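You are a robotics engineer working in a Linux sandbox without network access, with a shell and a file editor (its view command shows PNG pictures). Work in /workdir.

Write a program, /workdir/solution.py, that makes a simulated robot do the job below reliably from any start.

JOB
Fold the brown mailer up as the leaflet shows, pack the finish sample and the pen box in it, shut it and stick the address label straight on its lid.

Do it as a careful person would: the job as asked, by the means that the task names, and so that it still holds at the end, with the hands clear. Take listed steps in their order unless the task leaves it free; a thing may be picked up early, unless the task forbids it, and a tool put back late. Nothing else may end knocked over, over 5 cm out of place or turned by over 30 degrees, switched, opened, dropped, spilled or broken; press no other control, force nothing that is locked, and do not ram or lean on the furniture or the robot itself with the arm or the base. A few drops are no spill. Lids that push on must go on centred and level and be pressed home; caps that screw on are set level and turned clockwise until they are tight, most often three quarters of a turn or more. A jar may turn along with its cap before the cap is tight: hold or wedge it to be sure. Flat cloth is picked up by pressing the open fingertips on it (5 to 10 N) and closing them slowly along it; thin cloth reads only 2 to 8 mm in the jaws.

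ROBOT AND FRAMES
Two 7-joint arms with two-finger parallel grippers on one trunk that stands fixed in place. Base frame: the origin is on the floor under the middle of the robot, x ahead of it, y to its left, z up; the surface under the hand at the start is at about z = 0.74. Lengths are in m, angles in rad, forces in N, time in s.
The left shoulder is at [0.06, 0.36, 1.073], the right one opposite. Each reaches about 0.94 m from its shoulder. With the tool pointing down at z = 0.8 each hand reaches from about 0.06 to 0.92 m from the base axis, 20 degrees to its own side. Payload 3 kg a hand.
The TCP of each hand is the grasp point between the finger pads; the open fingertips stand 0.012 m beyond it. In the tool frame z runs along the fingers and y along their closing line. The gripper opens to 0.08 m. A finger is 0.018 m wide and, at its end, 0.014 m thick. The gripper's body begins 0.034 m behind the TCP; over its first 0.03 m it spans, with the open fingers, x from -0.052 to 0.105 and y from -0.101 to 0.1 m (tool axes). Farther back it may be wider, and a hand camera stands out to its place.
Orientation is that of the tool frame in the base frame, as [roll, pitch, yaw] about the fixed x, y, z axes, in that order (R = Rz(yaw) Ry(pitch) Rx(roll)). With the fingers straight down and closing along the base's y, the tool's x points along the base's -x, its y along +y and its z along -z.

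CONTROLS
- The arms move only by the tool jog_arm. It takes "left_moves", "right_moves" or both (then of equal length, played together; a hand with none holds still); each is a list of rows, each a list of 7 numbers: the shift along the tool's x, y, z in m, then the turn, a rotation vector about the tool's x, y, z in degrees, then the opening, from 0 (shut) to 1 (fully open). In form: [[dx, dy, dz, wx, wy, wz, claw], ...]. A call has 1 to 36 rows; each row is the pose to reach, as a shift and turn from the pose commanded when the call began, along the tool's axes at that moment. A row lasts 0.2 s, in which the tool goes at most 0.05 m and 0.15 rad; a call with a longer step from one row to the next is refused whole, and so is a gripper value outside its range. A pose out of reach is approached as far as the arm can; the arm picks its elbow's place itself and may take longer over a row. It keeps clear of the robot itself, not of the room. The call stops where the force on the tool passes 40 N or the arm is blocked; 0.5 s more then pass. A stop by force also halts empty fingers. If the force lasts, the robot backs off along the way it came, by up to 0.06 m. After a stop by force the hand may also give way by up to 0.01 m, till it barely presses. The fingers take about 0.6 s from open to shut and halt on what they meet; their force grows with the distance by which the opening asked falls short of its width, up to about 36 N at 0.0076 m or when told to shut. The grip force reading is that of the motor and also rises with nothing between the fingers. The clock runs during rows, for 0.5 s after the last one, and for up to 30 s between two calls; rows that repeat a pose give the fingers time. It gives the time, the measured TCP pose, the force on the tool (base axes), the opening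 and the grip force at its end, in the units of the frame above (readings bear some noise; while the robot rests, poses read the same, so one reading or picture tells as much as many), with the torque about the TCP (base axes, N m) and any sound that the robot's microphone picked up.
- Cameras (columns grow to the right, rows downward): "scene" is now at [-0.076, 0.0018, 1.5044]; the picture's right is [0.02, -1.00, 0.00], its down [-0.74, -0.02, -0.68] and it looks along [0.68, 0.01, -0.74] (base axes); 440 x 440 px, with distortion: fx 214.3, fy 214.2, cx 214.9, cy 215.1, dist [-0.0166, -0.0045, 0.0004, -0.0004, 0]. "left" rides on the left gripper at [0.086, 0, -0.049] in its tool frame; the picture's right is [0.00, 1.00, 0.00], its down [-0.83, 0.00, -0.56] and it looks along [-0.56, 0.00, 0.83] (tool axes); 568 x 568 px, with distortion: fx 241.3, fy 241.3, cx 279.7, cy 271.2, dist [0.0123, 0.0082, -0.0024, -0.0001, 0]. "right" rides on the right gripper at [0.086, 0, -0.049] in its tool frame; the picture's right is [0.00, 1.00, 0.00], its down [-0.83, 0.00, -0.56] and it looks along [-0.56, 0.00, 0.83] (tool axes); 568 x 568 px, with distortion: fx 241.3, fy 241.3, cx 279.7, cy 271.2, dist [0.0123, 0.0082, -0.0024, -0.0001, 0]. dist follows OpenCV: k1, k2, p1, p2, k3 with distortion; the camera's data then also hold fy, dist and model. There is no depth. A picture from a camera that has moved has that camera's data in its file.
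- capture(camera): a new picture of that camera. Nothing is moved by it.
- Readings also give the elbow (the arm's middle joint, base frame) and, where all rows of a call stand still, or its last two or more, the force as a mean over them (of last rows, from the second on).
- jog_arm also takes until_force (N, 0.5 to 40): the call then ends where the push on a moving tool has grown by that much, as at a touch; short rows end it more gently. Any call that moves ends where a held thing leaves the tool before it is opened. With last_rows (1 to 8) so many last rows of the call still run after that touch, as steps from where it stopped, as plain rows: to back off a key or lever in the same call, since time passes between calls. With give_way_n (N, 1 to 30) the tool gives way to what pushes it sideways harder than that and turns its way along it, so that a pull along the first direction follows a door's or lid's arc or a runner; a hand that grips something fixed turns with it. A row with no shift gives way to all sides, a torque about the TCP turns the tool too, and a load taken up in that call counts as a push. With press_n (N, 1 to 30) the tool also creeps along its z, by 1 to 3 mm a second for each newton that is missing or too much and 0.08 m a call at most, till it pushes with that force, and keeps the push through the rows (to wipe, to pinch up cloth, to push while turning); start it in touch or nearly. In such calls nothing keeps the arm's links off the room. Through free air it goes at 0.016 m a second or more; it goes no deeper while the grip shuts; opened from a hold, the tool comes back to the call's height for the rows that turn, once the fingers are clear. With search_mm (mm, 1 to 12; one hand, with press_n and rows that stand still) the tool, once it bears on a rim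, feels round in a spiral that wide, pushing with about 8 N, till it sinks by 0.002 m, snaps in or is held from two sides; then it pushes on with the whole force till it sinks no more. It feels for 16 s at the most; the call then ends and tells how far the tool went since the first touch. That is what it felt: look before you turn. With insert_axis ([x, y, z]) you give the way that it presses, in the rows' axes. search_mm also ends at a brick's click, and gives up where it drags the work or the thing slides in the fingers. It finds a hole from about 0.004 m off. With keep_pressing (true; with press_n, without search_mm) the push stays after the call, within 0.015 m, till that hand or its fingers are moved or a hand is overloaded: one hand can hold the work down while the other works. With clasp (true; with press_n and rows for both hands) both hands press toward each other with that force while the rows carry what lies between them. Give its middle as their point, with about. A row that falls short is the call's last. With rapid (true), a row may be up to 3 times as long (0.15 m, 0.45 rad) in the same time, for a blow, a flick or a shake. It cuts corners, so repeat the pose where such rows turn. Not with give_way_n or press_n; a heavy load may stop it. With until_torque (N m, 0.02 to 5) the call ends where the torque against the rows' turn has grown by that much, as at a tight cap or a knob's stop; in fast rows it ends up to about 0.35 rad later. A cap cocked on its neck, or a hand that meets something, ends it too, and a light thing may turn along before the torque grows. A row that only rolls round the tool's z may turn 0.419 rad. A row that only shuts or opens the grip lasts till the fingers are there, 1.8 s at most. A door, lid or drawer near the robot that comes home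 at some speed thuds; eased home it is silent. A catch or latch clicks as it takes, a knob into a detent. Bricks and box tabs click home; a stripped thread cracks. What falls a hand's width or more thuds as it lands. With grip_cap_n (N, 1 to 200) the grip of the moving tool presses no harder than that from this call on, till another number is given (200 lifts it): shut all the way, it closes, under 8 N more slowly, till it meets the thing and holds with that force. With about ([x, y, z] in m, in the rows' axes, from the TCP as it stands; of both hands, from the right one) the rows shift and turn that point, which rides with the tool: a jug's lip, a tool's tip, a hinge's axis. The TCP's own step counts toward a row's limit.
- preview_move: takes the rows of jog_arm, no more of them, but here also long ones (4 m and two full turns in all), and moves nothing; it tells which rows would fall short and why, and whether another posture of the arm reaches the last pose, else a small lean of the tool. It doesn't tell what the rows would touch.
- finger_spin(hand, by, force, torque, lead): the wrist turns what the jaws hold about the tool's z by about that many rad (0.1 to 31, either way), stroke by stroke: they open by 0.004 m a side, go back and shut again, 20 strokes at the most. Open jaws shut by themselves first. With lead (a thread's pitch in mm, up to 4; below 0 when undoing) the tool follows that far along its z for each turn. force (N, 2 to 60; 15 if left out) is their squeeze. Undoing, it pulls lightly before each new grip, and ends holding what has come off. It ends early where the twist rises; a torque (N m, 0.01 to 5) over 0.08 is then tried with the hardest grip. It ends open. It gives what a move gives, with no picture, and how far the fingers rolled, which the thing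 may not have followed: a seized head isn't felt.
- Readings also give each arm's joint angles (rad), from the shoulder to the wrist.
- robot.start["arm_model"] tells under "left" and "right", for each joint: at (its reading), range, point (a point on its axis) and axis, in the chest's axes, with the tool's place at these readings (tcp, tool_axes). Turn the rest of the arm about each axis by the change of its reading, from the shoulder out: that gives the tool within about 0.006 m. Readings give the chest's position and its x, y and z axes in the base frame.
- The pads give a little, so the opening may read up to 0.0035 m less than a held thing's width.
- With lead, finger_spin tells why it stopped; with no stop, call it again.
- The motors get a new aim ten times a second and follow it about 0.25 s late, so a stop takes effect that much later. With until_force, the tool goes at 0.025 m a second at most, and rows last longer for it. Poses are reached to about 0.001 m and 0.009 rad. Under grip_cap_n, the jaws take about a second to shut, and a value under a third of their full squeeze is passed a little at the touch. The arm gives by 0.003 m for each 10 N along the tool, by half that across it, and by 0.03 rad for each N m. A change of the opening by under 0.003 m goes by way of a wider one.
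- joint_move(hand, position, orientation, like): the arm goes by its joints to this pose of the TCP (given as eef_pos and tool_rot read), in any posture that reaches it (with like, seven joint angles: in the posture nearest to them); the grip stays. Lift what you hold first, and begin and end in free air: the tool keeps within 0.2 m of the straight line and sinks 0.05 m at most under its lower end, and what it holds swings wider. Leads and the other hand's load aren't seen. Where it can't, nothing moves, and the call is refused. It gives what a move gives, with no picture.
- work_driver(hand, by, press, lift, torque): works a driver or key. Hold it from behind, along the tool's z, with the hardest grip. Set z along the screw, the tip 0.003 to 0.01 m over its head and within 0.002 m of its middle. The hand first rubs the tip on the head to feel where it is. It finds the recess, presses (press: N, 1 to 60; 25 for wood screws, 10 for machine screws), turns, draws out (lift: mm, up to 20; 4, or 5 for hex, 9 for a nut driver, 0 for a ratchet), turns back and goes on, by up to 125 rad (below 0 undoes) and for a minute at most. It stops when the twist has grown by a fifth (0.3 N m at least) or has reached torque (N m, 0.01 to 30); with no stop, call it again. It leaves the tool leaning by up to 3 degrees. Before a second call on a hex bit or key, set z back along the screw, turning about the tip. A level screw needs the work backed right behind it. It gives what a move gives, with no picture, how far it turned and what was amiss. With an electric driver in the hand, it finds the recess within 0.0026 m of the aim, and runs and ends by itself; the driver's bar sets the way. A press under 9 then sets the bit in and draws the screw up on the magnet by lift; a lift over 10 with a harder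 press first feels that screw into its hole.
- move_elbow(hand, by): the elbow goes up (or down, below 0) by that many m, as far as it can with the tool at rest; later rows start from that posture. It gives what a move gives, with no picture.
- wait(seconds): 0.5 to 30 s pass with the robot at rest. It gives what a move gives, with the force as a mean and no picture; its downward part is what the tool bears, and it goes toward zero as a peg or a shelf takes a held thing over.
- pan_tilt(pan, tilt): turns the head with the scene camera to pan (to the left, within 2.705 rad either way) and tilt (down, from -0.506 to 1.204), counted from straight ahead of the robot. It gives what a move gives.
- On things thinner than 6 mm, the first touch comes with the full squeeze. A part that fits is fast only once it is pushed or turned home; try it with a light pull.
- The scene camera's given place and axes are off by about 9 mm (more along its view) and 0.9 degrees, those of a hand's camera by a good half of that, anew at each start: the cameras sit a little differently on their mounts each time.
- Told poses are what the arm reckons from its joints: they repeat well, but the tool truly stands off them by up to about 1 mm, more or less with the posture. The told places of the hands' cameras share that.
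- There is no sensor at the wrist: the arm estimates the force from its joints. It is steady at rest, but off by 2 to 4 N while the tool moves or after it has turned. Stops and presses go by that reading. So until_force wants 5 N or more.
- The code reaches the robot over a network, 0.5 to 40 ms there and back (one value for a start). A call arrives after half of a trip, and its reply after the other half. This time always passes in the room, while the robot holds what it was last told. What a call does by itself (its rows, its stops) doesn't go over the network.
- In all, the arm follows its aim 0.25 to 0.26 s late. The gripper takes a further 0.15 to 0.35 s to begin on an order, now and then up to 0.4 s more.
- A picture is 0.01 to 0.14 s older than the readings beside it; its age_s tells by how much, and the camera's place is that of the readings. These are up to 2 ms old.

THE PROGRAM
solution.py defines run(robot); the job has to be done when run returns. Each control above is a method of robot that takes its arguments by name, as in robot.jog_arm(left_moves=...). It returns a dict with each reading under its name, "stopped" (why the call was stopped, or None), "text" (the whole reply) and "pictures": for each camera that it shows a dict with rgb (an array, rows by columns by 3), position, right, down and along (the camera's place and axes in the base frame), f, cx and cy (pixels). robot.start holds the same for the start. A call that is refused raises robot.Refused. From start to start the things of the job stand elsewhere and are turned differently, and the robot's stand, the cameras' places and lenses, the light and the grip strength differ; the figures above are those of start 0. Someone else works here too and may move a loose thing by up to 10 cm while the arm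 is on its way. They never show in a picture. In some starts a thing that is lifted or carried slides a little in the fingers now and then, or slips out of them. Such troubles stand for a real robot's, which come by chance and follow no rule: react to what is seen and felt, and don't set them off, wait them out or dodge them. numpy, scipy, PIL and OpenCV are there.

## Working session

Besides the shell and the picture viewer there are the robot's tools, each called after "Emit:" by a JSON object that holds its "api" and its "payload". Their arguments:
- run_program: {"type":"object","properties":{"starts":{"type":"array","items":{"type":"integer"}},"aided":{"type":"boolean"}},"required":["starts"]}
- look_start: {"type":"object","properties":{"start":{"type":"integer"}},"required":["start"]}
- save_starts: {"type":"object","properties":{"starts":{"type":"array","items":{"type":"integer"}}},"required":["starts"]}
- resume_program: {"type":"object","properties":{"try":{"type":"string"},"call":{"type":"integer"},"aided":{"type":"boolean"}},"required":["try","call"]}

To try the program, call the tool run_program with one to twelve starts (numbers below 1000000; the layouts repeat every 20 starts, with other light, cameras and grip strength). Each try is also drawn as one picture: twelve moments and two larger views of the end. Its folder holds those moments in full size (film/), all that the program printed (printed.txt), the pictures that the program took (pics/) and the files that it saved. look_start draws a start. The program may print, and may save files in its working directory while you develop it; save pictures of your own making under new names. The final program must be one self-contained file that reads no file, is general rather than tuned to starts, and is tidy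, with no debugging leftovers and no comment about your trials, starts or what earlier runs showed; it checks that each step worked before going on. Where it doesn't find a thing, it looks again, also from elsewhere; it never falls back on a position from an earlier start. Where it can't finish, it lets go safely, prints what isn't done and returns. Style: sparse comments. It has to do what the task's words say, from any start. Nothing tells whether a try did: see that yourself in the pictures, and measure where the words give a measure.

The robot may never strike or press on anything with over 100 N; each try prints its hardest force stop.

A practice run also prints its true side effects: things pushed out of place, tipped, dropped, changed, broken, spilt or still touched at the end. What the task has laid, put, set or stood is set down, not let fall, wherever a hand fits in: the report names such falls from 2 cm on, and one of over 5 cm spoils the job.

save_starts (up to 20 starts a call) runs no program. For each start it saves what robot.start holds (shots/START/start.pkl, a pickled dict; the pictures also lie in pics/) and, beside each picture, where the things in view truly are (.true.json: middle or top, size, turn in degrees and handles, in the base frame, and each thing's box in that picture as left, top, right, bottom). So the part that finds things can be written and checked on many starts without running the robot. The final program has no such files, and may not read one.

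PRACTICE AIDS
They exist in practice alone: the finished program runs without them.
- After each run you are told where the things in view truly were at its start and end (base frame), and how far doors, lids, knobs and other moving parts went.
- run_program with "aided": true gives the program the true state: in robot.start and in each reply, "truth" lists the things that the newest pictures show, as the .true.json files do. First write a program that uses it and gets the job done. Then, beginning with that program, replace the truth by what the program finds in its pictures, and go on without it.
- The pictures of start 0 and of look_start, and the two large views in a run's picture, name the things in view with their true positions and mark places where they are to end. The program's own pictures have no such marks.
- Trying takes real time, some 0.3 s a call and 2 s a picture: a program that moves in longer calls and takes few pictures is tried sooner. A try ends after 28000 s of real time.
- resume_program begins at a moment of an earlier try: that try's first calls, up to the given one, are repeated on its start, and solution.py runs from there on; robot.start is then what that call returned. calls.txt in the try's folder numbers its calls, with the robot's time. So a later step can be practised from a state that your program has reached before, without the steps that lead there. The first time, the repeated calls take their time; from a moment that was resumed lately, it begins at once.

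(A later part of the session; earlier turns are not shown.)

```bash
cd /workdir && ls && ls dev && wc -l dev/*.py && cat mk.sh go.sh && cat dev/base.py
```

```text
__pycache__
dev
fake.py
geo.py
go.sh
kin.py
mk.sh
mont.py
old
pics
runs
shots
solution.py
start0
t1.py
t2.py
t3.py
t4.py
t5.py
t6.py
tr.py
v1.py
v2.py
vis.py
aid.py
base.py
close.py
drag.py
e1.py
e2.py
e3.py
e4.py
e5.py
front.py
label.py
pack.py
sides.py
tmp.py
vision.py
   64 dev/aid.py
  179 dev/base.py
  108 dev/close.py
   32 dev/drag.py
   54 dev/e1.py
   11 dev/e2.py
   20 dev/e3.py
   13 dev/e4.py
   10 dev/e5.py
  150 dev/front.py
   50 dev/label.py
   38 dev/pack.py
  127 dev/sides.py
  136 dev/tmp.py
  218 dev/vision.py
 1210 total
#!/bin/bash
# mk.sh [-r RUN] files...
cd /workdir; R=""; if [ "$1" = "-r" ]; then R=$2; shift; shift; fi
cat dev/base.py dev/aid.py "$@" > solution.py
if [ -n "$R" ]; then echo "RESUME=$(cat $(find runs/${R}_* -name cmd.json | head -1))" >> solution.py; fi
python -m py_compile solution.py
#!/bin/bash
# go.sh RUN first last : builds solution.py for resuming RUN at stage `first`, prints the call number
cd /workdir; ./mk.sh -r $1 dev/drag.py dev/front.py dev/sides.py $(ls dev/pack.py dev/close.py dev/label.py 2>/dev/null) dev/e1.py $4; echo "STAGES=($2,$3)" >> solution.py
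t=$(grep "^== s$2 " runs/$1_*/printed.txt | sed 's/.*t=//'); [ -n "$t" ] && grep " $t s" runs/$1_*/calls.txt || tail -4 runs/$1_*/calls.txt
import re

import cv2
import numpy as np
from scipy.optimize import least_squares
from scipy.spatial.transform import Rotation as Rot

HANDS = ('left', 'right')
HAND = {-1: 'left', 1: 'right'}
SIDE = {-1: ' left', 1: ' right'}
TABLE = 740.0


class Failed(Exception):
    pass


# Lengths are in mm and angles in degrees; heights count from the table top.

def rot(axis, deg):
    return Rot.from_euler(axis, deg, degrees=True)


def cs(deg):
    return np.array([np.cos(np.radians(deg)), np.sin(np.radians(deg))])


def wrap(deg, period=360):
    return (deg + period / 2) % period - period / 2


def steps(a, b, step):
    return np.linspace(a, b, max(1, int(np.ceil(abs(b - a) / step))) + 1)[1:]


def plumb(camera):
    """Tool pointing down, its camera toward the given bearing."""
    return rot('z', camera) * rot('x', 180)


class Pose:
    def __init__(self, p, R, g=0.0):
        self.p, self.R, self.g = np.array(p, float), R, g

    def shifted(self, d):
        return Pose(self.p + d, self.R, self.g)

    def up(self, h):
        return self.shifted([0, 0, h])

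    def back(self, d):
        return self.shifted(self.R.apply([0, 0, -d]))

    def gap(self, g):
        return Pose(self.p, self.R, g)

    def toward(self, other, t):
        turn = Rot.from_rotvec((other.R * self.R.inv()).as_rotvec() * t)
        return Pose(self.p + t * (other.p - self.p), turn * self.R, self.g + t * (other.g - self.g))


class Frame:
    """A place and heading on the table."""

    def __init__(self, x, y, yaw):
        self.o, self.yaw, self.R = np.array([x, y, 0.0]), yaw, rot('z', yaw)

    def point(self, p):
        return self.o + np.asarray(p, float) @ self.R.as_matrix().T

    def local(self, p):
        return (np.asarray(p, float) - self.o) @ self.R.as_matrix()

    def pose(self, p, R, g=0.0, at=(0, 0, 12)):
        """The pose that puts the tool's point `at` on p."""
        R = self.R * R
        return Pose(self.point(p) - R.apply(np.array(at, float)), R, g)

    def moved(self, x, y, yaw=0.0):
        return Frame(*self.point([x, y, 0])[:2], self.yaw + yaw)

    def toward(self, other, t):
        return Frame(*(self.o + t * (other.o - self.o))[:2], self.yaw + t * wrap(other.yaw - self.yaw))


BASE = Frame(0, 0, 0)


class Arms:
    def __init__(self, robot):
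        self.robot, self.r = robot, robot.start
        self.cmd = {h: self.measured(h) for h in HANDS}

    def measured(self, h):
        return Pose(np.array(self.r[h + '_eef_pos']) * 1000 - [0, 0, TABLE],
                    Rot.from_euler('xyz', self.r[h + '_tool_rot']), self.r[h + '_finger_gap'] * 1000)

    def force(self, h):
        return np.array(self.r[h + '_ft_force'])

    def wait(self, seconds):
        self.r = self.robot.wait(seconds=seconds)

    def posture(self, h, swivel):
        """The arm's joint angles for its present pose with the upper arm's joint at `swivel` (rad; 0 is elbow up)."""
        model = {k: np.array(v, float) for k, v in self.robot.start['arm_model'][h].items()}

        def tool(q):
            p, R = model['tcp'], Rot.identity()
            for turn, point in zip(Rot.from_rotvec((model['axis'] * (q - model['at'])[:, None])[::-1]), model['point'][::-1]):
                p, R = point + turn.apply(p - point), turn * R
            return p, R

        def misfit(q):
            p, R = tool(q)
            return np.r_[100 * (p - place), 30 * (R * axes.inv()).as_rotvec(), q[2] - swivel]

        now = np.array(self.r[h + '_joint angles'])
        place, axes = tool(now)
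        return least_squares(misfit, now, max_nfev=25).x

    def swivel(self, h, angle):
        """Swings the elbow round in small steps, so that the hand stays where it is."""
        P, now = self.cmd[h], self.r[h + '_joint angles'][2]
        for step in steps(now, angle, 0.55) if abs(now - angle) > 0.2 else ():
            self.r = self.robot.joint_move(hand=h, position=((P.p + [0, 0, TABLE]) / 1000).tolist(),
                                           orientation=P.R.as_euler('xyz').tolist(), like=self.posture(h, step).tolist())
            if self.r['stopped']:
                self.cmd[h] = self.measured(h).gap(P.g)
                raise Failed('a move was cut short: ' + self.r['stopped'])

    def move(self, paths, v=240, w=42, jump=False, retries=2, **options):
        """Runs the hands through their poses together; returns why they did not get there, or None."""
        paths = {h: [p] if isinstance(p, Pose) else list(p) for h, p in paths.items()}
        last, rows = {h: self.cmd[h] for h in paths}, []
        for i in range(max(map(len, paths.values()))):
            goal = {h: p[min(i, len(p) - 1)] for h, p in paths.items()}
            seconds = max(max(np.linalg.norm(goal[h].p - last[h].p) / v,
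                              np.degrees((goal[h].R * last[h].R.inv()).magnitude()) / w) for h in paths)
            if jump:
                last = {h: last[h].gap(goal[h].g) for h in paths}
            rows += [{h: last[h].toward(goal[h], t) for h in paths} for t in steps(0, 1, 0.2001 / max(seconds, 0.1))]
            last = goal
        for first in range(0, len(rows), 36):
            chunk, moves = rows[first:first + 36], {}
            for h in paths:
                start, inv = self.cmd[h].p, self.cmd[h].R.inv()
                moves[h + '_moves'] = [np.r_[inv.apply(row[h].p - start) / 1000, (inv * row[h].R).as_rotvec(degrees=True),
                                             np.clip(row[h].g / 80, 0, 1)].tolist() for row in chunk]
            self.r = self.robot.jog_arm(**moves, **options)
            self.cmd.update(chunk[-1])
            short = [h for h in paths if any(key.startswith(h + ' hand out of reach') for key in self.r)]
            if self.r['stopped'] or short:
                print('STOP', self.r['time'], str(self.r['stopped'])[:90], [v for k, v in self.r.items() if 'out of reach' in k], [self.r[h + '_joint angles'] for h in short])  #dbg
                for h in HANDS if self.r['stopped'] else short:
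                    self.cmd[h] = self.measured(h).gap(self.cmd[h].g)
                shifted = re.search(r'row (\d+).*left the tool', self.r['stopped'] or '')
                if shifted and retries:
                    rest = rows[first + min(int(shifted[1]), len(chunk)) - 1:]
                    self.cmd.update({h: self.cmd[h].gap(rest[0][h].g) for h in paths})
                    return self.move({h: [row[h] for row in rest] for h in paths}, v + 5, w + 0.5, jump, retries - 1, **options)
                return self.r['stopped'] or 'out of reach'
        return None

    def go(self, paths, v=240, w=42, **options):
        why = self.move(paths, v, w, **options)
        if why:
            raise Failed('a move was cut short: ' + why)

    def grip(self, h, g, **options):
        self.go({h: self.cmd[h].gap(g)}, **options)
        return self.measured(h).g

    def look(self, camera):
        reply = self.robot.capture(camera=camera)
        self.r = {**self.r, **reply}  #dbg
        return reply['pictures'][camera]
```

```bash
cd /workdir && cat dev/aid.py dev/drag.py dev/front.py dev/sides.py
```

```text
VERB=0; JOINTS=0; FINE=[]
KNOWN={}
def things(A):
    KNOWN.update({t['name']:t for t in A.r.get('truth',[])}); return KNOWN
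def tframe(A,name='brown mailer'):
    m=things(A)[name]; yaw=m['yaw']; T={t['name']:t for t in A.r['truth']}
    if name=='brown mailer' and all(abs(t.get('now',0))<1 for n,t in T.items() if 'front' not in n) and 'brown mailer tuck flap' in T:
        d=np.array(T['brown mailer tuck flap']['pivot'])-m['centre']; yaw=np.degrees(np.arctan2(d[1],d[0]))-90
    return Frame(m['centre'][0]*1000,m['centre'][1]*1000,yaw)
def short(n): return ''.join(w[0] for w in n.split()[2:]).upper()
def show(A,tag,F=None,cam=None,only=None,**ang):
    if cam:
        for c in cam.split(): A.look(c)
    T={t['name']:t for t in A.r.get('truth',[])}
    s=f"{tag} t={A.r['time']:.0f}"
    if 'brown mailer' in T:
        m=T['brown mailer']; F_=F or BASE
        s+=" M(%.0f %.0f %.0f) %.0f/%s"%(*F_.local(np.array(m['centre'])*1000-[0,0,TABLE]),wrap(m['yaw']-F_.yaw),m['tilt'])
    now={short(n):round(t['now']) for n,t in sorted(T.items()) if 'now' in t}
    s+=' '+' '.join(f"{n}={a}" for n,a in now.items() if (abs(a-LAST.get(n,0))>1 or n in ang) and n not in FINE)
    s+=''.join(' %s?'%n for n in ang if n not in now)
    if FINE: s+=' ['+' '.join('%.1f'%t['now'] for k in FINE for n,t in T.items() if short(n)==k)+']'
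    LAST.update({n:a for n,a in now.items() if abs(a-LAST.get(n,0))>1 or n in ang})
    for h in HANDS:
        f=(F or BASE).R.inv().apply(A.force(h))
        s+=' %s(%.0f %.0f %.0f|%.1f)'%(h[0],*f,A.r[h+'_finger_gap']*1000)
        if F is not None and VERB:
            m=A.measured(h); e=(*F.R.inv().apply(m.p-A.cmd[h].p),np.degrees((m.R*A.cmd[h].R.inv()).magnitude()))
            if np.abs(e).max()>1.5: s+='e(%.0f %.0f %.0f/%.0f)'%e
    for h in HANDS:
        q=A.r[h+'_joint angles']
        if abs(q[5])<0.15: s+=' SING'+h[0]+str([round(x,1) for x in q]).replace(' ','')
    if JOINTS: s+=' q'+' '.join(str([round(q,1) for q in A.r[h+'_joint angles']]).replace(' ','') for h in HANDS)
    extra=[l for l in A.r['text'].split('\n') if 'sound' in l.lower() or 'click' in l.lower() or 'heard' in l.lower()]
    print(s.replace('-0 ','0 ').replace('-0)','0)').replace('-0|','0|'),*extra)
LAST={}
def run(robot):
    try: trial(robot)
    except Failed as e:
        print('FAILED',str(e)[:60])
        for c in('scene','left','right'): robot.capture(camera=c)
import json
LOG={}; RESUME={}
class Arms(Arms):
    def __init__(s,robot):
        super().__init__(robot); k='%.1f'%robot.start['time']
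        if RESUME and robot.start['time']>0:
            k=min(RESUME,key=lambda t:abs(float(t)-robot.start['time'])); s.cmd={h:Pose(v[:3],Rot.from_rotvec(v[3:6]),v[6]) for h,v in RESUME[k].items()}; LOG[k]=RESUME[k]
    def note(s): LOG['%.2f'%s.r['time']]={h:np.r_[P.p,P.R.as_rotvec(),P.g].round(5).tolist() for h,P in s.cmd.items()}
    def move(s,*a,**k):
        w=super().move(*a,**k); s.note(); return w
    def wait(s,t): super().wait(t); s.note()
    def swivel(s,*a,**k): super().swivel(*a,**k); s.note()
def run(robot):
    try: trial(robot)
    except Failed as e:
        print('FAILED',str(e)[:70])
        for c in('scene','left','right'): robot.capture(camera=c)
    finally: json.dump(LOG,open('cmd.json','w'))
def lab(A,tag,F,cam='right'):
    if 'truth' not in A.r: return show(A,tag,None if F.o[1]<-150 else F)
    for c in cam.split(): A.look(c)
    for t in A.r['truth']:
        if t['name']=='address label': print(tag,'t=%.1f'%A.r['time'],'label (%.1f %.1f %.1f)'%tuple(F.local(np.array(t['centre'])*1000-[0,0,TABLE])),'yaw %.0f'%wrap(t['yaw']-F.yaw),{k:v for k,v in t.items() if k not in('name','centre','yaw','box')},*[' %s(%.0f %.0f %.0f|%.1f)'%(h[0],*F.R.inv().apply(A.force(h)),A.r[h+'_finger_gap']*1000) for h in HANDS])
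MIDDLE = 45
PRESS_POINTS = np.array([[side * x, y, 0] for side in (-1, 1) for x, y in (
    (30, -90), (65, -90), (105, -80), (125, -32), (170, -28), (170, 0), (170, 28), (125, 32), (105, 78), (60, 110),
    (85, 145), (100, 172), (50, 190), (15, 195), (40, 235), (60, -45), (60, 0), (60, 55), (110, 0), (20, 150))], float)


def drag(A, F, G, edge, feeder):
    """Slides the flat blank toward G under the fingertips of both hands."""
    here, there = F.moved(0, MIDDLE), G.moved(0, MIDDLE)
    turn = wrap(there.yaw - here.yaw)
    if abs(turn) > 30:
        there = Frame(max(there.o[0] + 30, 390), there.o[1], there.yaw)
    far = np.linalg.norm(there.o - here.o)
    limit = 25 if far > 60 else 65
    there = Frame(*there.o[:2], here.yaw + np.clip(turn, -limit, limit))
    way = [Frame(*here.toward(there, t).o[:2], here.toward(there, t * t).yaw).moved(0, -MIDDLE) for t in np.linspace(0, 1, 9)]
    tracks = np.array([H.point(PRESS_POINTS) for H in way])
    usable = (tracks[..., 0].min(0) > edge + 25) & (np.linalg.norm(tracks - feeder.o, axis=2).min(0) > 215)
    apart = tracks[:, :, None] - tracks[:, None, :]
    score = np.minimum(apart[..., 1].min(0), 250) - 0.2 * np.abs(apart[..., 0].mean(0)) - 1e3 * ~(usable[:, None] & usable)
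    picks = np.unravel_index(score.argmax(), score.shape)
    ahead = Frame(0, 0, -90)
    paths = {HAND[side]: [ahead.pose(ahead.local(p) - [0, 0, 1.5], leaning(side, 12), 0, (8.8, 0, 12)) for p in tracks[:, i]]
             for side, i in zip((-1, 1), picks)}
    land(A, {h: path[0] for h, path in paths.items()}, 50)
    show(A, 'pressed', F)  #dbg
    A.move(paths, v=22)
    show(A, 'dragged', way[-1])  #dbg
    A.go({h: A.cmd[h].up(40) for h in HANDS})
    return way[-1]


def leaning(side, deg):
    """Fingers closing along the mailer's y, camera outward, wrist leaning out to that side."""
    return rot('y', side * deg) * plumb(90 - 90 * side)


def on_pad(F, p, R, g, toward, over=0.0):
    """Puts p on the pad of the finger that lies toward the given direction, `over` mm from its tip."""
    return F.pose(p, R, g, (0, np.sign(R.apply([0, 1, 0]) @ toward) * g / 2, 12 - over))


def unwind(P, Q, t):
    """A pose between two, the camera passing on the robot's side so that the wrist stays in range."""
    def split(R):
        z = R.apply([0, 0, 1])
        axis = np.cross([0, 0, -1], z)
        tilt = axis / max(np.linalg.norm(axis), 1e-9) * np.arccos(np.clip(-z[2], -1, 1))
        x = (Rot.from_rotvec(-tilt) * R).apply([1, 0, 0])
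        return np.r_[tilt, np.degrees(np.arctan2(x[1], x[0])) % 360]
    mean = (1 - t) * split(P.R) + t * split(Q.R)
    return Pose(P.p + t * (Q.p - P.p), Rot.from_rotvec(mean[:3]) * plumb(mean[3]), Q.g)


def hover(A, goals, height):
    """Rises to the given height, crosses over and stays there."""
    def high(P):
        return P.up(max(0.0, height - P.p[2]))
    ends = {h: (high(A.cmd[h]), high(P)) for h, P in goals.items()}
    A.go({h: [P] + [unwind(P, Q, t) for t in (0.33, 0.67, 1)] for h, (P, Q) in ends.items()})


def land(A, goals, height=90):
    hover(A, goals, height)
    A.go({h: P.up(max(0.0, 24 - P.p[2])) for h, P in goals.items()}, v=200)
    A.go(goals, v=14)


def touch_down(A, h, depth):
    """Lowers what the hand holds till it meets the table; returns the height of the fingertips."""
    if not A.move({h: A.cmd[h].up(-depth)}, v=8, until_force=6):
        raise Failed('the card in the %s hand does not reach the table' % h)
    return A.measured(h).p[2] - 12


def fork(A, h):
    """Shuts the fingers on a panel whose edge lies on one of them, which turns the panel up."""
    for _ in range(3):
        A.grip(h, 20)
        if 1 < A.grip(h, 0) < 3.5:
            return
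    raise Failed('the %s hand has no grip on the card' % h)


def between(a, b, step):
    a, b = np.array(a, float), np.array(b, float)
    return [a + t * (b - a) for t in steps(0, 1, step / max(np.abs(b - a).max(), 1e-6))]


def under_front(F, y, z, lean):
    return on_pad(F, [30, y, z], rot('x', lean) * plumb(0), 54, [0, -1, 0], 14)


def front_grip(F, side, x, lean, roll=0.0, g=0.0, r=40.0):
    """The hand on the front wall, r from its crease, about which it rolls the wall outward."""
    p = np.array([side * x, -51.5, 1.5]) + rot('x', roll).apply([0, 0, r])
    return F.pose(p, rot('x', roll) * leaning(side, lean), g)


def raise_front(A, F):
    """Lifts the front wall where it overhangs the table, creases it and keeps hold of it."""
    pin = F.pose([-25, 195, -2], leaning(-1, 18), 56, (8.8, 0, 12))
    goals = {'left': pin.up(1), 'right': under_front(F, -124, 26, 20)}
    hover(A, goals, 90)
    A.swivel('right', 1.3)
    land(A, goals)
    A.go({'right': [under_front(F, -124, 0, 20), under_front(F, -108, 0, 20), under_front(F, -105, 28, 25),
                    under_front(F, -99, 50, 35)]}, v=40)
    show(A, 'under', F)  #dbg
    A.go({'right': A.cmd['right'].shifted(F.R.apply([0, -8, -9])).gap(20)}, v=6)
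    A.go({'left': [pin.up(20), pin.shifted(F.R.apply([-50, 30, 30]))]})
    fork(A, 'right')
    show(A, 'fgrip', F)  #dbg
    A.go({'right': [front_grip(F, 1, 30, 0, roll, r=42) for roll in steps(35, 0, 8)]})
    r = touch_down(A, 'right', 22)
    show(A, 'r%.0f' % r, F)  #dbg
    A.go({'right': [front_grip(F, 1, 30, 0, roll, r=r) for roll in steps(0, -32, 8)]})
    A.wait(8)
    show(A, 'f122', F, FW=122)  #dbg
    A.go({'right': [front_grip(F, 1, 30, 0, roll, r=r) for roll in steps(-32, 14, 8)]})
    A.grip('right', 24)
    A.go({'right': front_grip(F, 1, 30, 20, 14, 24), 'left': under_flap(F, 240, 120)})
    show(A, 'loose', F, FW=68)  #dbg
    A.grip('right', 0)


def under_flap(F, y, z):
    return on_pad(F, [0, y, z], rot('x', -35) * plumb(180), 38, [0, 1, 0], 14)


def flap_grip(F, r, wall, flap):
    """The hand on the tuck flap, r from its crease; back wall and lid lie in line. Angles are to the table."""
    return F.pose([0, *([51.5, 1.5] + 158.7 * cs(wall) + r * cs(flap))], rot('x', flap - 90) * plumb(180))


def catch_flap(A, F):
    """Seesaws the blank on the table's edge at F, so that a finger gets under the tuck flap, and grips that."""
    A.go({'right': front_grip(F, 1, 30, 20).up(1), 'left': under_flap(F, 282, 100)}, v=120)
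    A.go({'right': front_grip(F, 1, 30, 20, 12).up(-10)}, v=20)
    show(A, 'tipped', F, 'left')  #dbg
    A.go({'left': under_flap(F, 282, 33)}, v=100)
    A.go({'left': under_flap(F, 252, 33)}, v=40)
    show(A, 'in', F)  #dbg
    A.go({'right': front_grip(F, 1, 30, 20)})
    A.grip('right', 60)
    fork(A, 'left')
    show(A, 'shut', F)  #dbg
    A.go({'left': [flap_grip(F, 36, 0, a) for a in steps(55, 90, 8)]}, v=60)
    r = touch_down(A, 'left', 26)
    show(A, 'r%.0f' % r, F, TF=90)  #dbg
    A.go({'left': [flap_grip(F, r, 0, a) for a in steps(90, 62, 8)]})
    A.grip('right', 0)
    show(A, 'flap', F, TF=62)  #dbg
    return r - 1.5


def raise_back(A, F, G, r):
    """Swings back wall and lid up while carrying the blank to G, then folds them far over."""
    last = (0, 62, 0, 0)
    for stage in ((45, 50, -8, 0.4), (86, 68, 3, 0.9), (42, 56, 2, 1)):
        way = [(F.toward(G, t), wall, flap, roll) for wall, flap, roll, t in between(last, stage, 6)]
        A.go({'left': [flap_grip(H, r, wall, flap) for H, wall, flap, _ in way],
              'right': [front_grip(H, 1, 30, 20, roll).up(1) for H, _, _, roll in way]}, v=140)
        last = stage
        show(A, stage, way[-1][0], BW=stage[0], TF=stage[1] - stage[0], FW=90 - stage[2])  #dbg
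    A.go({'right': front_grip(G, 1, 30, 20, 18)})
    A.grip('right', 30)
    show(A, 'relaxed', G)  #dbg
    land(A, {'right': G.pose([184, 0, -5], leaning(1, 12), 58, (8.8, 0, 12))}, 85)
    show(A, 'held', G)  #dbg
    A.go({'left': [flap_grip(G, r + 3, *k) for k in between((42, 52), (100, 82), 6)]}, v=140)
    show(A, 'b100', G, BW=100, TF=-18)  #dbg
    A.go({'left': [flap_grip(G, r + 3, *k) for k in between((100, 82), (151, 125), 6)]}, v=140)
    show(A, 'b153', G, BW=147, TF=-24)  #dbg
    A.wait(10)
    A.go({'left': [flap_grip(G, r + 3, *k) for k in between((151, 125), (82, 84), 7)]}, v=160)
    show(A, 'b84', G, BW=84, TF=0)  #dbg
    A.grip('left', 50)
    A.go({'left': A.cmd['left'].up(55)})
    show(A, 'bfree', G, 'scene', BW=77)  #dbg


def from_side(side, pitch):
    """Fingers pointing in from that side and closing along the mailer's y, camera up."""
    return rot('y', side * (90 - pitch)) * plumb(90 + 90 * side)


def ear_pose(F, side, end, u, v, g=72, roll=0):
    """The inner finger's pad, u outside the ear's crease and v inside the front (end -1) or back wall."""
    R = rot('x', -end * roll) * from_side(side, 37)
    return on_pad(F, [side * (80 + u), end * (51.5 - v), 23], R, g, [0, -end, 0])


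def fold_ear(A, F, side, end):
    """Pushes an ear round its corner and pinches it against its wall, so that it stays turned in."""
    h, e = HAND[side], ('R' if side > 0 else 'L') + ('FE' if end < 0 else 'BE')
    def at(*k):
        return ear_pose(F, side, end, *k)
    A.go({h: [at(70, -38), at(43, -38)]})
    show(A, 'behind', F)  #dbg
    A.go({h: [at(43, -16), at(39, -2)]}, v=50)
    show(A, 'half', F, **{e: 35})  #dbg
    A.go({h: [at(28, 9), at(12, 14), at(-13, 16)]}, v=45)
    show(A, 'in', F, **{e: 125})  #dbg
    A.go({h: at(-13, 1, 0, 3)}, v=30)
    A.wait(0.5)
    show(A, 'pinch', F, **{e: 175})  #dbg


def leave_ear(A, F, side, end):
    A.grip(HAND[side], 40)
    A.go({HAND[side]: [ear_pose(F, side, end, u, 14) for u in (14, 70)] + [ear_pose(F, side, -1, 70, 14)]}, v=90)
    show(A, 'free', F, **{('R' if side > 0 else 'L') + ('FE' if end < 0 else 'BE'): 96})  #dbg


def fold_ears(A, F, side):
    """Ends with the hand holding the back wall."""
    hover(A, {HAND[side]: ear_pose(F, side, -1, 75, 0)}, 110)
    A.swivel(HAND[side], 0)
    fold_ear(A, F, side, -1)
    leave_ear(A, F, side, -1)
    fold_ear(A, F, side, 1)


def wall_pose(F, side, x, z, lean=0, g=0):
    """Fingers astride a side wall; x and z give the tip of the inner finger's pad."""
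    return on_pad(F, [side * x, -22, z], rot('y', side * lean) * plumb(-90), g, [-side, 0, 0])


def holding(F, side, roll=2):
    return front_grip(F, side, 52, 24, roll, r=45)


def raise_wall(A, F, side):
    """Lifts the mailer with the other hand, so that a finger gets under the side wall, and bends that up."""
    h, other, n = HAND[side], HAND[-side], 'R' if side > 0 else 'L'
    held = A.cmd[other]
    def under(x, z, lean=50, g=78):
        return on_pad(F, [side * x, -22, z], rot('y', side * lean) * plumb(-90), g, [side, 0, 0])
    hover(A, {h: under(222, 25)}, 110)
    A.go({h: under(222, 25)})
    show(A, 'beside', F)  #dbg
    lifted = Pose(held.p, Rot.from_rotvec(F.R.apply([0, -5 * side, 0]), degrees=True) * held.R).up(32)
    A.go({other: lifted}, v=50)
    A.go({h: under(184, 25)}, v=80)
    show(A, 'under', F)  #dbg
    A.go({other: [lifted.toward(held, 0.5), held], h: [under(*[83, 0] + 102 * cs(a)) for a in (25, 40)]}, v=60)
    show(A, 'down', F, **{n + 'OW': 40})  #dbg
    A.go({h: [under(*[83, 0] + 104 * cs(a)) for a in steps(40, 92, 10)]}, v=80)
    show(A, 'up', F, **{n + 'OW': 90})  #dbg
    A.go({h: [under(*[83, 61] + 46 * cs(a), 40, 50) for a in steps(90, 190, 15)]}, v=60)
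    show(A, 'over', F, BW=80)  #dbg
    A.go({h: [under(55, 100, 45, 50), under(110, 125, 50, 50), wall_pose(F, side, 170, 125, 50)]})
    A.go({h: wall_pose(F, side, 170, 84, 50)})
    show(A, 'off', F, **{n + 'OW': 45})  #dbg


def roll_wall(A, F, side):
    """Rolls a side wall over the ears, while the other hand holds the mailer."""
    h = HAND[side]
    way = ((112, 86, 50, 50), (82, 88, 45, 52), (56, 76, 40, 52), (49, 60, 22, 46), (52, 42, 8, 37), (60, 26, 0, 28))
    A.go({h: [wall_pose(F, side, *k) for k in way]}, v=45)
    show(A, 'rolled', F, BW=80, FW=90)  #dbg
    A.go({h: wall_pose(F, side, 79.8, 36)}, v=7, grip_cap_n=14, jump=True)
    A.wait(1)
    show(A, 'shut', F, BW=80, FW=90)  #dbg
    A.move({h: wall_pose(F, side, 79.8, 18)}, v=8, until_force=6)
    A.go({h: A.cmd[h].up(-1.5)})
    show(A, 'pinch', F, BW=80, FW=90)  #dbg


def seat_wall(A, F, side):
    h = HAND[side]
    A.move({h: wall_pose(F, side, 79.8, 2)}, v=10, until_force=32)
    show(A, 'z%.1f' % (A.measured(h).p[2] - 12), F, BW=80, FW=90)  #dbg
    if A.measured(h).p[2] - 12 > 16.8:
        raise Failed('the side wall did not click home')
    A.go({h: A.measured(h).gap(0)})
    A.grip(h, 36, grip_cap_n=200)
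    A.go({h: A.cmd[h].up(60)}, v=120)
    n = 'R' if side > 0 else 'L'  #dbg
    show(A, 'seated', F, **{n + 'OW': 90, n + 'WT': 90, n + 'IW': 90})  #dbg


def leave_front(A, F, side):
    h = HAND[side]
    A.grip(h, 36)
    A.go({h: [A.cmd[h].back(45), A.cmd[h].back(60).shifted(F.R.apply([side * 70, -20, 0]))]})


def take_front(A, F, side, roll=3):
    h = HAND[side]
    P = holding(F, side, roll).gap(44)
    hover(A, {h: P.back(80)}, 115)
    A.swivel(h, -0.2 * side)
    A.go({h: P.back(45)})
    A.go({h: P}, v=100)
    A.grip(h, 0)
    A.go({h: holding(F, side)})
    show(A, 'taken', F, FW=88)  #dbg


def carry(A, F, G, h):
    P = A.cmd[h]
    Q = Pose(G.point(F.local(P.p)), G.R * F.R.inv() * P.R)
    A.go({h: [P.up(2), Q.up(2), Q]}, v=120)
    show(A, 'carried', G)  #dbg
```

```bash
cd /workdir && cat dev/pack.py dev/close.py dev/label.py dev/e1.py
```

```text
def facing(I):
    """The same place, its x pointing where the left hand's camera can stand."""
    return I.moved(0, 0, 180) if abs(wrap(I.yaw - 200)) > 90 else I


def pick(A, P):
    hover(A, {'left': P}, 90)
    A.go({'left': P.up(24)})
    A.go({'left': P}, v=50)
    return A.grip('left', 0)


def set_down(A, P, width):
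    A.go({'left': P.up(10)}, v=100)
    A.go({'left': P}, v=20)
    A.grip('left', width + 14)
    A.go({'left': A.cmd['left'].up(70)}, v=150)


def stack(A, sample, pen):
    width = pick(A, facing(pen).pose([0, 0, 6], plumb(0), 60))
    P = facing(facing(sample).moved(-20, 0, 90)).pose([0, 0, 24], plumb(0))
    hover(A, {'left': P}, 70)
    set_down(A, P, width)


def pack(A, F, sample):
    width = pick(A, facing(sample).pose([15, 0, 7], plumb(0), 80))
    P = F.pose([0, -11, 19], plumb(-90))
    aside = F.R.apply([-190, -15, 0])
    A.go({'left': A.cmd['left'].up(85)}, v=100)
    A.go({'left': [unwind(A.cmd['left'], P.up(62).shifted(aside), t) for t in (0.5, 1)] + [P.up(62).shifted(F.R.apply([0, -15, 0]))]}, v=150)
    show(A, 'above', F, 'left')  #dbg
    A.go({'left': [P.up(h).shifted(F.R.apply([0, -4, 0])) for h in (60, 25)]}, v=60)
    set_down(A, P, width)
    show(A, 'packed', F, 'left')  #dbg


HINGE = np.array([0, 53, 60.7])


def wing_grip(F, side, angle, g=0):
    u, v = 44 * cs(angle)
    return F.pose(HINGE + [side * (72 + u), -v - 2, 58], rot('z', -side * angle) * leaning(side, 10), g)


def wing_pose(F, side, u, v, g, lid=88):
    """The inner finger's pad, u outside the wing's crease and v inside the lid, which stands open by `lid`."""
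    R = rot('x', 90 - lid)
    return on_pad(F, HINGE + R.apply([side * (72 + u), -v, 62]), R * from_side(side, 25), g, [0, -1, -1])


def both(pose, F, *rows):
    return {HAND[side]: [pose(F, side, *row) for row in rows] for side in HAND}


def crease_wings(A, F):
    grips = {HAND[side]: wing_grip(F, side, 0, 40) for side in HAND}
    hover(A, {HAND[side]: F.pose([side * 170, -20, 100], plumb(-90), 40) for side in HAND}, 0)
    hover(A, {HAND[side]: grips[HAND[side]].shifted(F.R.apply([side * 80, 0, 50])) for side in HAND}, 0)
    hover(A, grips, 180)
    for h in HANDS:
        A.swivel(h, 0)
    A.go(grips, v=100)
    A.go(both(wing_grip, F, (0,)))
    show(A, 'wings', F, L=2)  #dbg
    for side in HAND:
        A.go({HAND[side]: [wing_grip(F, side, a) for a in steps(0, 100, 10)]})
        show(A, 'spun', F, **{'LR'[side > 0] + 'LW': 100})  #dbg
        A.go({HAND[side]: [wing_grip(F, side, a) for a in steps(100, 40, 10)]})
        show(A, 'back', F, **{'LR'[side > 0] + 'LW': 48})  #dbg
    A.go(both(wing_grip, F, (40, 30)))
    A.go({h: A.cmd[h].up(40) for h in HANDS}, v=100)
    A.go({HAND[side]: A.cmd[HAND[side]].shifted(F.R.apply([side * 70, 0, 0])) for side in HAND})
    show(A, 'creased', F, LLW=50, RLW=50)  #dbg


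def fold_wings(A, F):
    hover(A, {HAND[side]: wing_pose(F, side, 80, 12, 56) for side in HAND}, 0)
    A.go(both(wing_pose, F, (45, 12, 56)))
    show(A, 'beside', F)  #dbg
    A.go(both(wing_pose, F, (32, 12, 56), (18, 22, 56), (0, 26, 56)), v=40)
    show(A, 'square', F, 'right', LLW=90, RLW=90)  #dbg
    A.go(both(wing_pose, F, (-15, 22, 56)), v=40)
    show(A, 'in', F, LLW=122, RLW=122)  #dbg
    A.go(both(wing_pose, F, (-15, 21, 26)), v=20)
    show(A, 'near', F, LLW=122, RLW=122)  #dbg
    A.go(both(wing_pose, F, (-17, 1, 0)), v=15, jump=True)
    A.wait(0.5)
    show(A, 'pinch', F, 'right', LLW=172, RLW=172)  #dbg
    leave_wing(A, F, 1, 88)


def leave_wing(A, F, side, lid):
    h = HAND[side]
    A.go({h: [wing_pose(F, side, *k, lid) for k in ((-14, 24, 30), (2, 26, 34))]}, v=20)
    A.go({h: wing_pose(F, side, 70, 26, 34, lid)})
    show(A, 'free', F, **{'LR'[side > 0] + 'LW': 95})  #dbg


def on_lid(lid, s):
    """A point (y, z) on the lid's outer face, s from its hinge."""
    return HINGE[1:] + s * cs(180 - lid) + 1.5 * cs(90 - lid)


def on_flap(lid, flap, r):
    return HINGE[1:] + 99.5 * cs(180 - lid) + r * cs(180 - lid + flap) + 1.5 * cs(90 - lid + flap)


def roof(F, lid, flap, r, s):
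    """One fingertip on the tuck flap and the other on the lid."""
    front, rear = on_flap(lid, flap, r), on_lid(lid, s)
    y, z = rear - front
    return F.pose([12, *(front + rear) / 2], rot('x', np.degrees(np.arctan2(z, y))) * plumb(0), np.hypot(y, z))


def bend_flap(A, F):
    def pushing(flap):
        return on_pad(F, [12, *on_flap(60, flap, 44) + [14, 0]], plumb(0), 46, [0, -1, 0])
    A.go({'left': [wing_pose(F, -1, -15, 1, 0, lid) for lid in steps(88, 60, 7)]})
    show(A, 'tilted', F, L=32)  #dbg
    hover(A, {'right': pushing(-25).shifted(F.R.apply([130, 0, 0]))}, 235)
    hover(A, {'right': pushing(-25)}, 235)
    A.go({'right': [pushing(a) for a in steps(-40, 50, 15)]}, v=60)
    show(A, 'f50', F, TF=50)  #dbg
    A.go({'right': roof(F, 60, 112, 36, 60)}, v=40)
    show(A, 'roof', F, 'left', TF=112)  #dbg
    leave_wing(A, F, -1, 60)


def tuck(A, F):
    for k in ((48, 112, 36, 58), (36, 112, 35, 54), (25, 110, 31, 52)):
        A.go({'right': roof(F, *k)}, v=30)
        show(A, k[0], F, L=92 - k[0], TF=k[1])  #dbg
    def pressing(lid, lean, g):
        return on_pad(F, [12, *on_lid(lid, 52)], rot('x', lean) * plumb(0), g, [0, 1, 0])
    A.go({'right': pressing(21, 15, 70)}, v=6, w=8)
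    show(A, 'let', F, 'left', L=71, TF=104)  #dbg
    A.go({'right': pressing(8, 0, 70)}, v=20)
    show(A, 'l8', F, L=84, TF=96)  #dbg
    A.move({'right': pressing(0, 0, 70).up(-12)}, v=10, until_force=18)
    show(A, 'home z%.1f' % (A.measured('right').p[2] - 12), F, L=90, TF=90)  #dbg
    A.go({'right': A.cmd['right'].up(60)}, v=60)
    show(A, 'shut', F, 'left', BW=91, L=92, TF=88)  #dbg




LABEL_X = 19


def label_grip(L, y, z, g=0, slope=57, x=16):
    """The right hand at the label's near right corner, its pads sloping up toward the robot."""
    return L.pose([x, y, z], rot('x', 90 - slope) * rot('y', 75) * plumb(180), g)


def fetch_label(A, L):
    hover(A, {'right': Pose([560, -330, 150], plumb(100), 48)}, 130)
    A.swivel('right', 0)
    hover(A, {'right': label_grip(L, -7, 74, 48, x=85)}, 130)
    A.go({'right': label_grip(L, -7, 74, 48, x=85)}, v=100)
    A.go({'right': label_grip(L, -7, 74, 48)}, v=50)
    lab(A, 'open', L)  #dbg
    A.go({'right': label_grip(L, -17, 86, 16)}, v=12)
    lab(A, 'near', L)  #dbg
    A.go({'right': label_grip(L, -19, 88)}, jump=True)
    A.wait(0.7)
    lab(A, 'shut', L)  #dbg
    A.go({'right': [label_grip(L, 1, 128), label_grip(L, 1, 150)]}, v=30)
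    lab(A, 'off', L)  #dbg


def thumb(L, x, y, z):
    return L.pose([x, y, z], leaning(-1, 20), 0, (8.8, 0, 12))


def stick_label(A, F):
    L = F.moved(LABEL_X, 2)
    A.go({'right': label_grip(L, 5, 150)}, v=150)
    hover(A, {'left': thumb(L, -70, 32, 90)}, 120)
    A.go({'right': label_grip(L, 5, 122), 'left': thumb(L, -70, 32, 90)}, v=60)
    lab(A, 'above', F, 'right left')  #dbg
    A.go({'right': label_grip(L, -12, 92, slope=68)}, v=20)
    lab(A, 'laid', F, 'right left')  #dbg
    A.go({'left': thumb(L, -17, 32, 70)}, v=100)
    A.move({'left': thumb(L, -17, 32, 52)}, v=10, until_force=8)
    A.go({'left': A.cmd['left'].up(-2)})
    lab(A, 'held', F)  #dbg
    A.go({'right': label_grip(L, -11, 92, 14, 68)})
    lab(A, 'opened', F)  #dbg
    A.go({'right': label_grip(L, -40, 86, 14, 68)}, v=15)
    lab(A, 'pull', F)  #dbg
    A.go({'right': label_grip(L, -60, 110, 14, 68, 150)})
    lab(A, 'away', F, 'right left')  #dbg
    A.go({'left': thumb(L, -17, 32, 120)}, v=40)
    lab(A, 'free', F, 'right left')  #dbg
EDGE=243
SWING=Frame(440,125,-62)
def park(A,I,T):
    R=plumb(0 if abs(wrap(I.yaw-150))<90 else 180); P=I.pose([0,0,5],R,80); Q=Pose([*T,P.p[2]+0.5],P.R,0)
    hover(A,{'left':P},70); A.go({'left':P},v=120); A.grip('left',0); hover(A,{'left':Q},60); A.go({'left':Q},v=60); A.grip('left',80); A.go({'left':A.cmd['left'].up(50)})
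def locate(A,F):
    if 'truth' not in A.r: return F
    if not any(t['name']=='brown mailer' for t in A.r['truth']): A.look('scene')
    T=tframe(A); d=F.local(T.o)
    if abs(d[:2]).max()>1.5: print('located %.1f %.1f'%(d[0],d[1]))
    if abs(wrap(T.yaw-F.yaw))>5 or abs(d[:2]).max()>15: raise Failed('lost')
    return F.moved(d[0],d[1])
def work(): return Frame(np.clip(EDGE+227,430,480),125,-90)
def s0(A): raise_front(A,locate(A,Frame(EDGE+72,80,-88)))
def s1(A): F=Frame(EDGE+8,80,-90); r=catch_flap(A,F); raise_back(A,F,SWING,r)
def s2(A):
    G=work(); A.go({'left':G.pose([-200,-40,200],plumb(-135)),'right':A.cmd['right'].up(100)}); A.go({'right':Pose(A.cmd['right'].p,plumb(-90),44),'left':G.pose([-200,-40,120],plumb(-135))}); A.swivel('right',-0.2); A.swivel('left',0)
    F=locate(A,SWING); take_front(A,F,1,18); carry(A,F,G,'right')
def s3(A): G=locate(A,work()); fold_ears(A,G,-1); leave_ear(A,G,-1,1); raise_wall(A,G,-1)
def s4(A): G=locate(A,work()); roll_wall(A,G,-1); leave_front(A,G,1); fold_ears(A,G,1)
def s5(A): G=locate(A,work()); seat_wall(A,G,-1)
def s6(A):
    G=locate(A,work()); take_front(A,G,-1); leave_ear(A,G,1,1); H=G.moved(-80,0); carry(A,G,H,'left'); H=locate(A,H)
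    raise_wall(A,H,1); H=locate(A,H); roll_wall(A,H,1); seat_wall(A,H,1)
def item(A,n):
    if 'truth' not in A.r: return Frame(680,400,-124) if n=='pen box' else Frame(600,480,56)
    A.look('scene'); things(A)
    return tframe(A,n) if n in KNOWN else Frame(680,401,-124) if n=='pen box' else Frame(600,481,56)
def s7(A):
    H=locate(A,work().moved(-85,0)); G=work().moved(15,0)
    A.go({'right':A.cmd['right'].up(60).shifted([0,-280,0])}); carry(A,H,G,'left'); leave_front(A,G,-1)
    S=item(A,'finish sample'); A.go({'left':A.cmd['left'].shifted([60,90,0])}); stack(A,S,item(A,'pen box')); pack(A,locate(A,G),S)
def s8(A): crease_wings(A,locate(A,work().moved(15,0)))
def s9(A): fold_wings(A,locate(A,work().moved(15,0)))
def s10(A): bend_flap(A,locate(A,work().moved(15,0)))
def s11(A): tuck(A,locate(A,work().moved(15,0)))
def s12(A): fetch_label(A,Frame(426,-245,-100))
def s13(A): stick_label(A,Frame(477,101,-90))
def stages(A,a,b):
    for i in range(a,b+1): print('== s%d t=%.1f'%(i,A.r['time'])); globals()['s%d'%i](A)
def trial(robot):
    global VERB; VERB=1; A=Arms(robot)
    if robot.start['time']==0:
        F=tframe(A); feeder=Frame(469,-252,-100); G=Frame(EDGE+72,80,-90)
        park(A,tframe(A,'pen box'),(680,400)); park(A,tframe(A,'finish sample'),(600,480))
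        for i in range(5):
            if np.linalg.norm(F.o-G.o)<8 and abs(wrap(F.yaw-G.yaw))<3: break
            drag(A,F,G,EDGE,feeder); A.look('scene'); F=tframe(A); show(A,'now',G)
    stages(A,*STAGES)
def dry(robot,F):
    global touch_down,fork,EDGE
    touch_down=lambda A,h,d:28 if h=='right' else 23; fork=lambda A,h:A.grip(h,0)
    EDGE=F.o[0]; robot.extra={"feeder":(F.o[1]/1000,-.250,-100),"leaflet":(EDGE/1000+.572,.008,-94)}
    stages(Arms(robot),0,STAGES[1])
```

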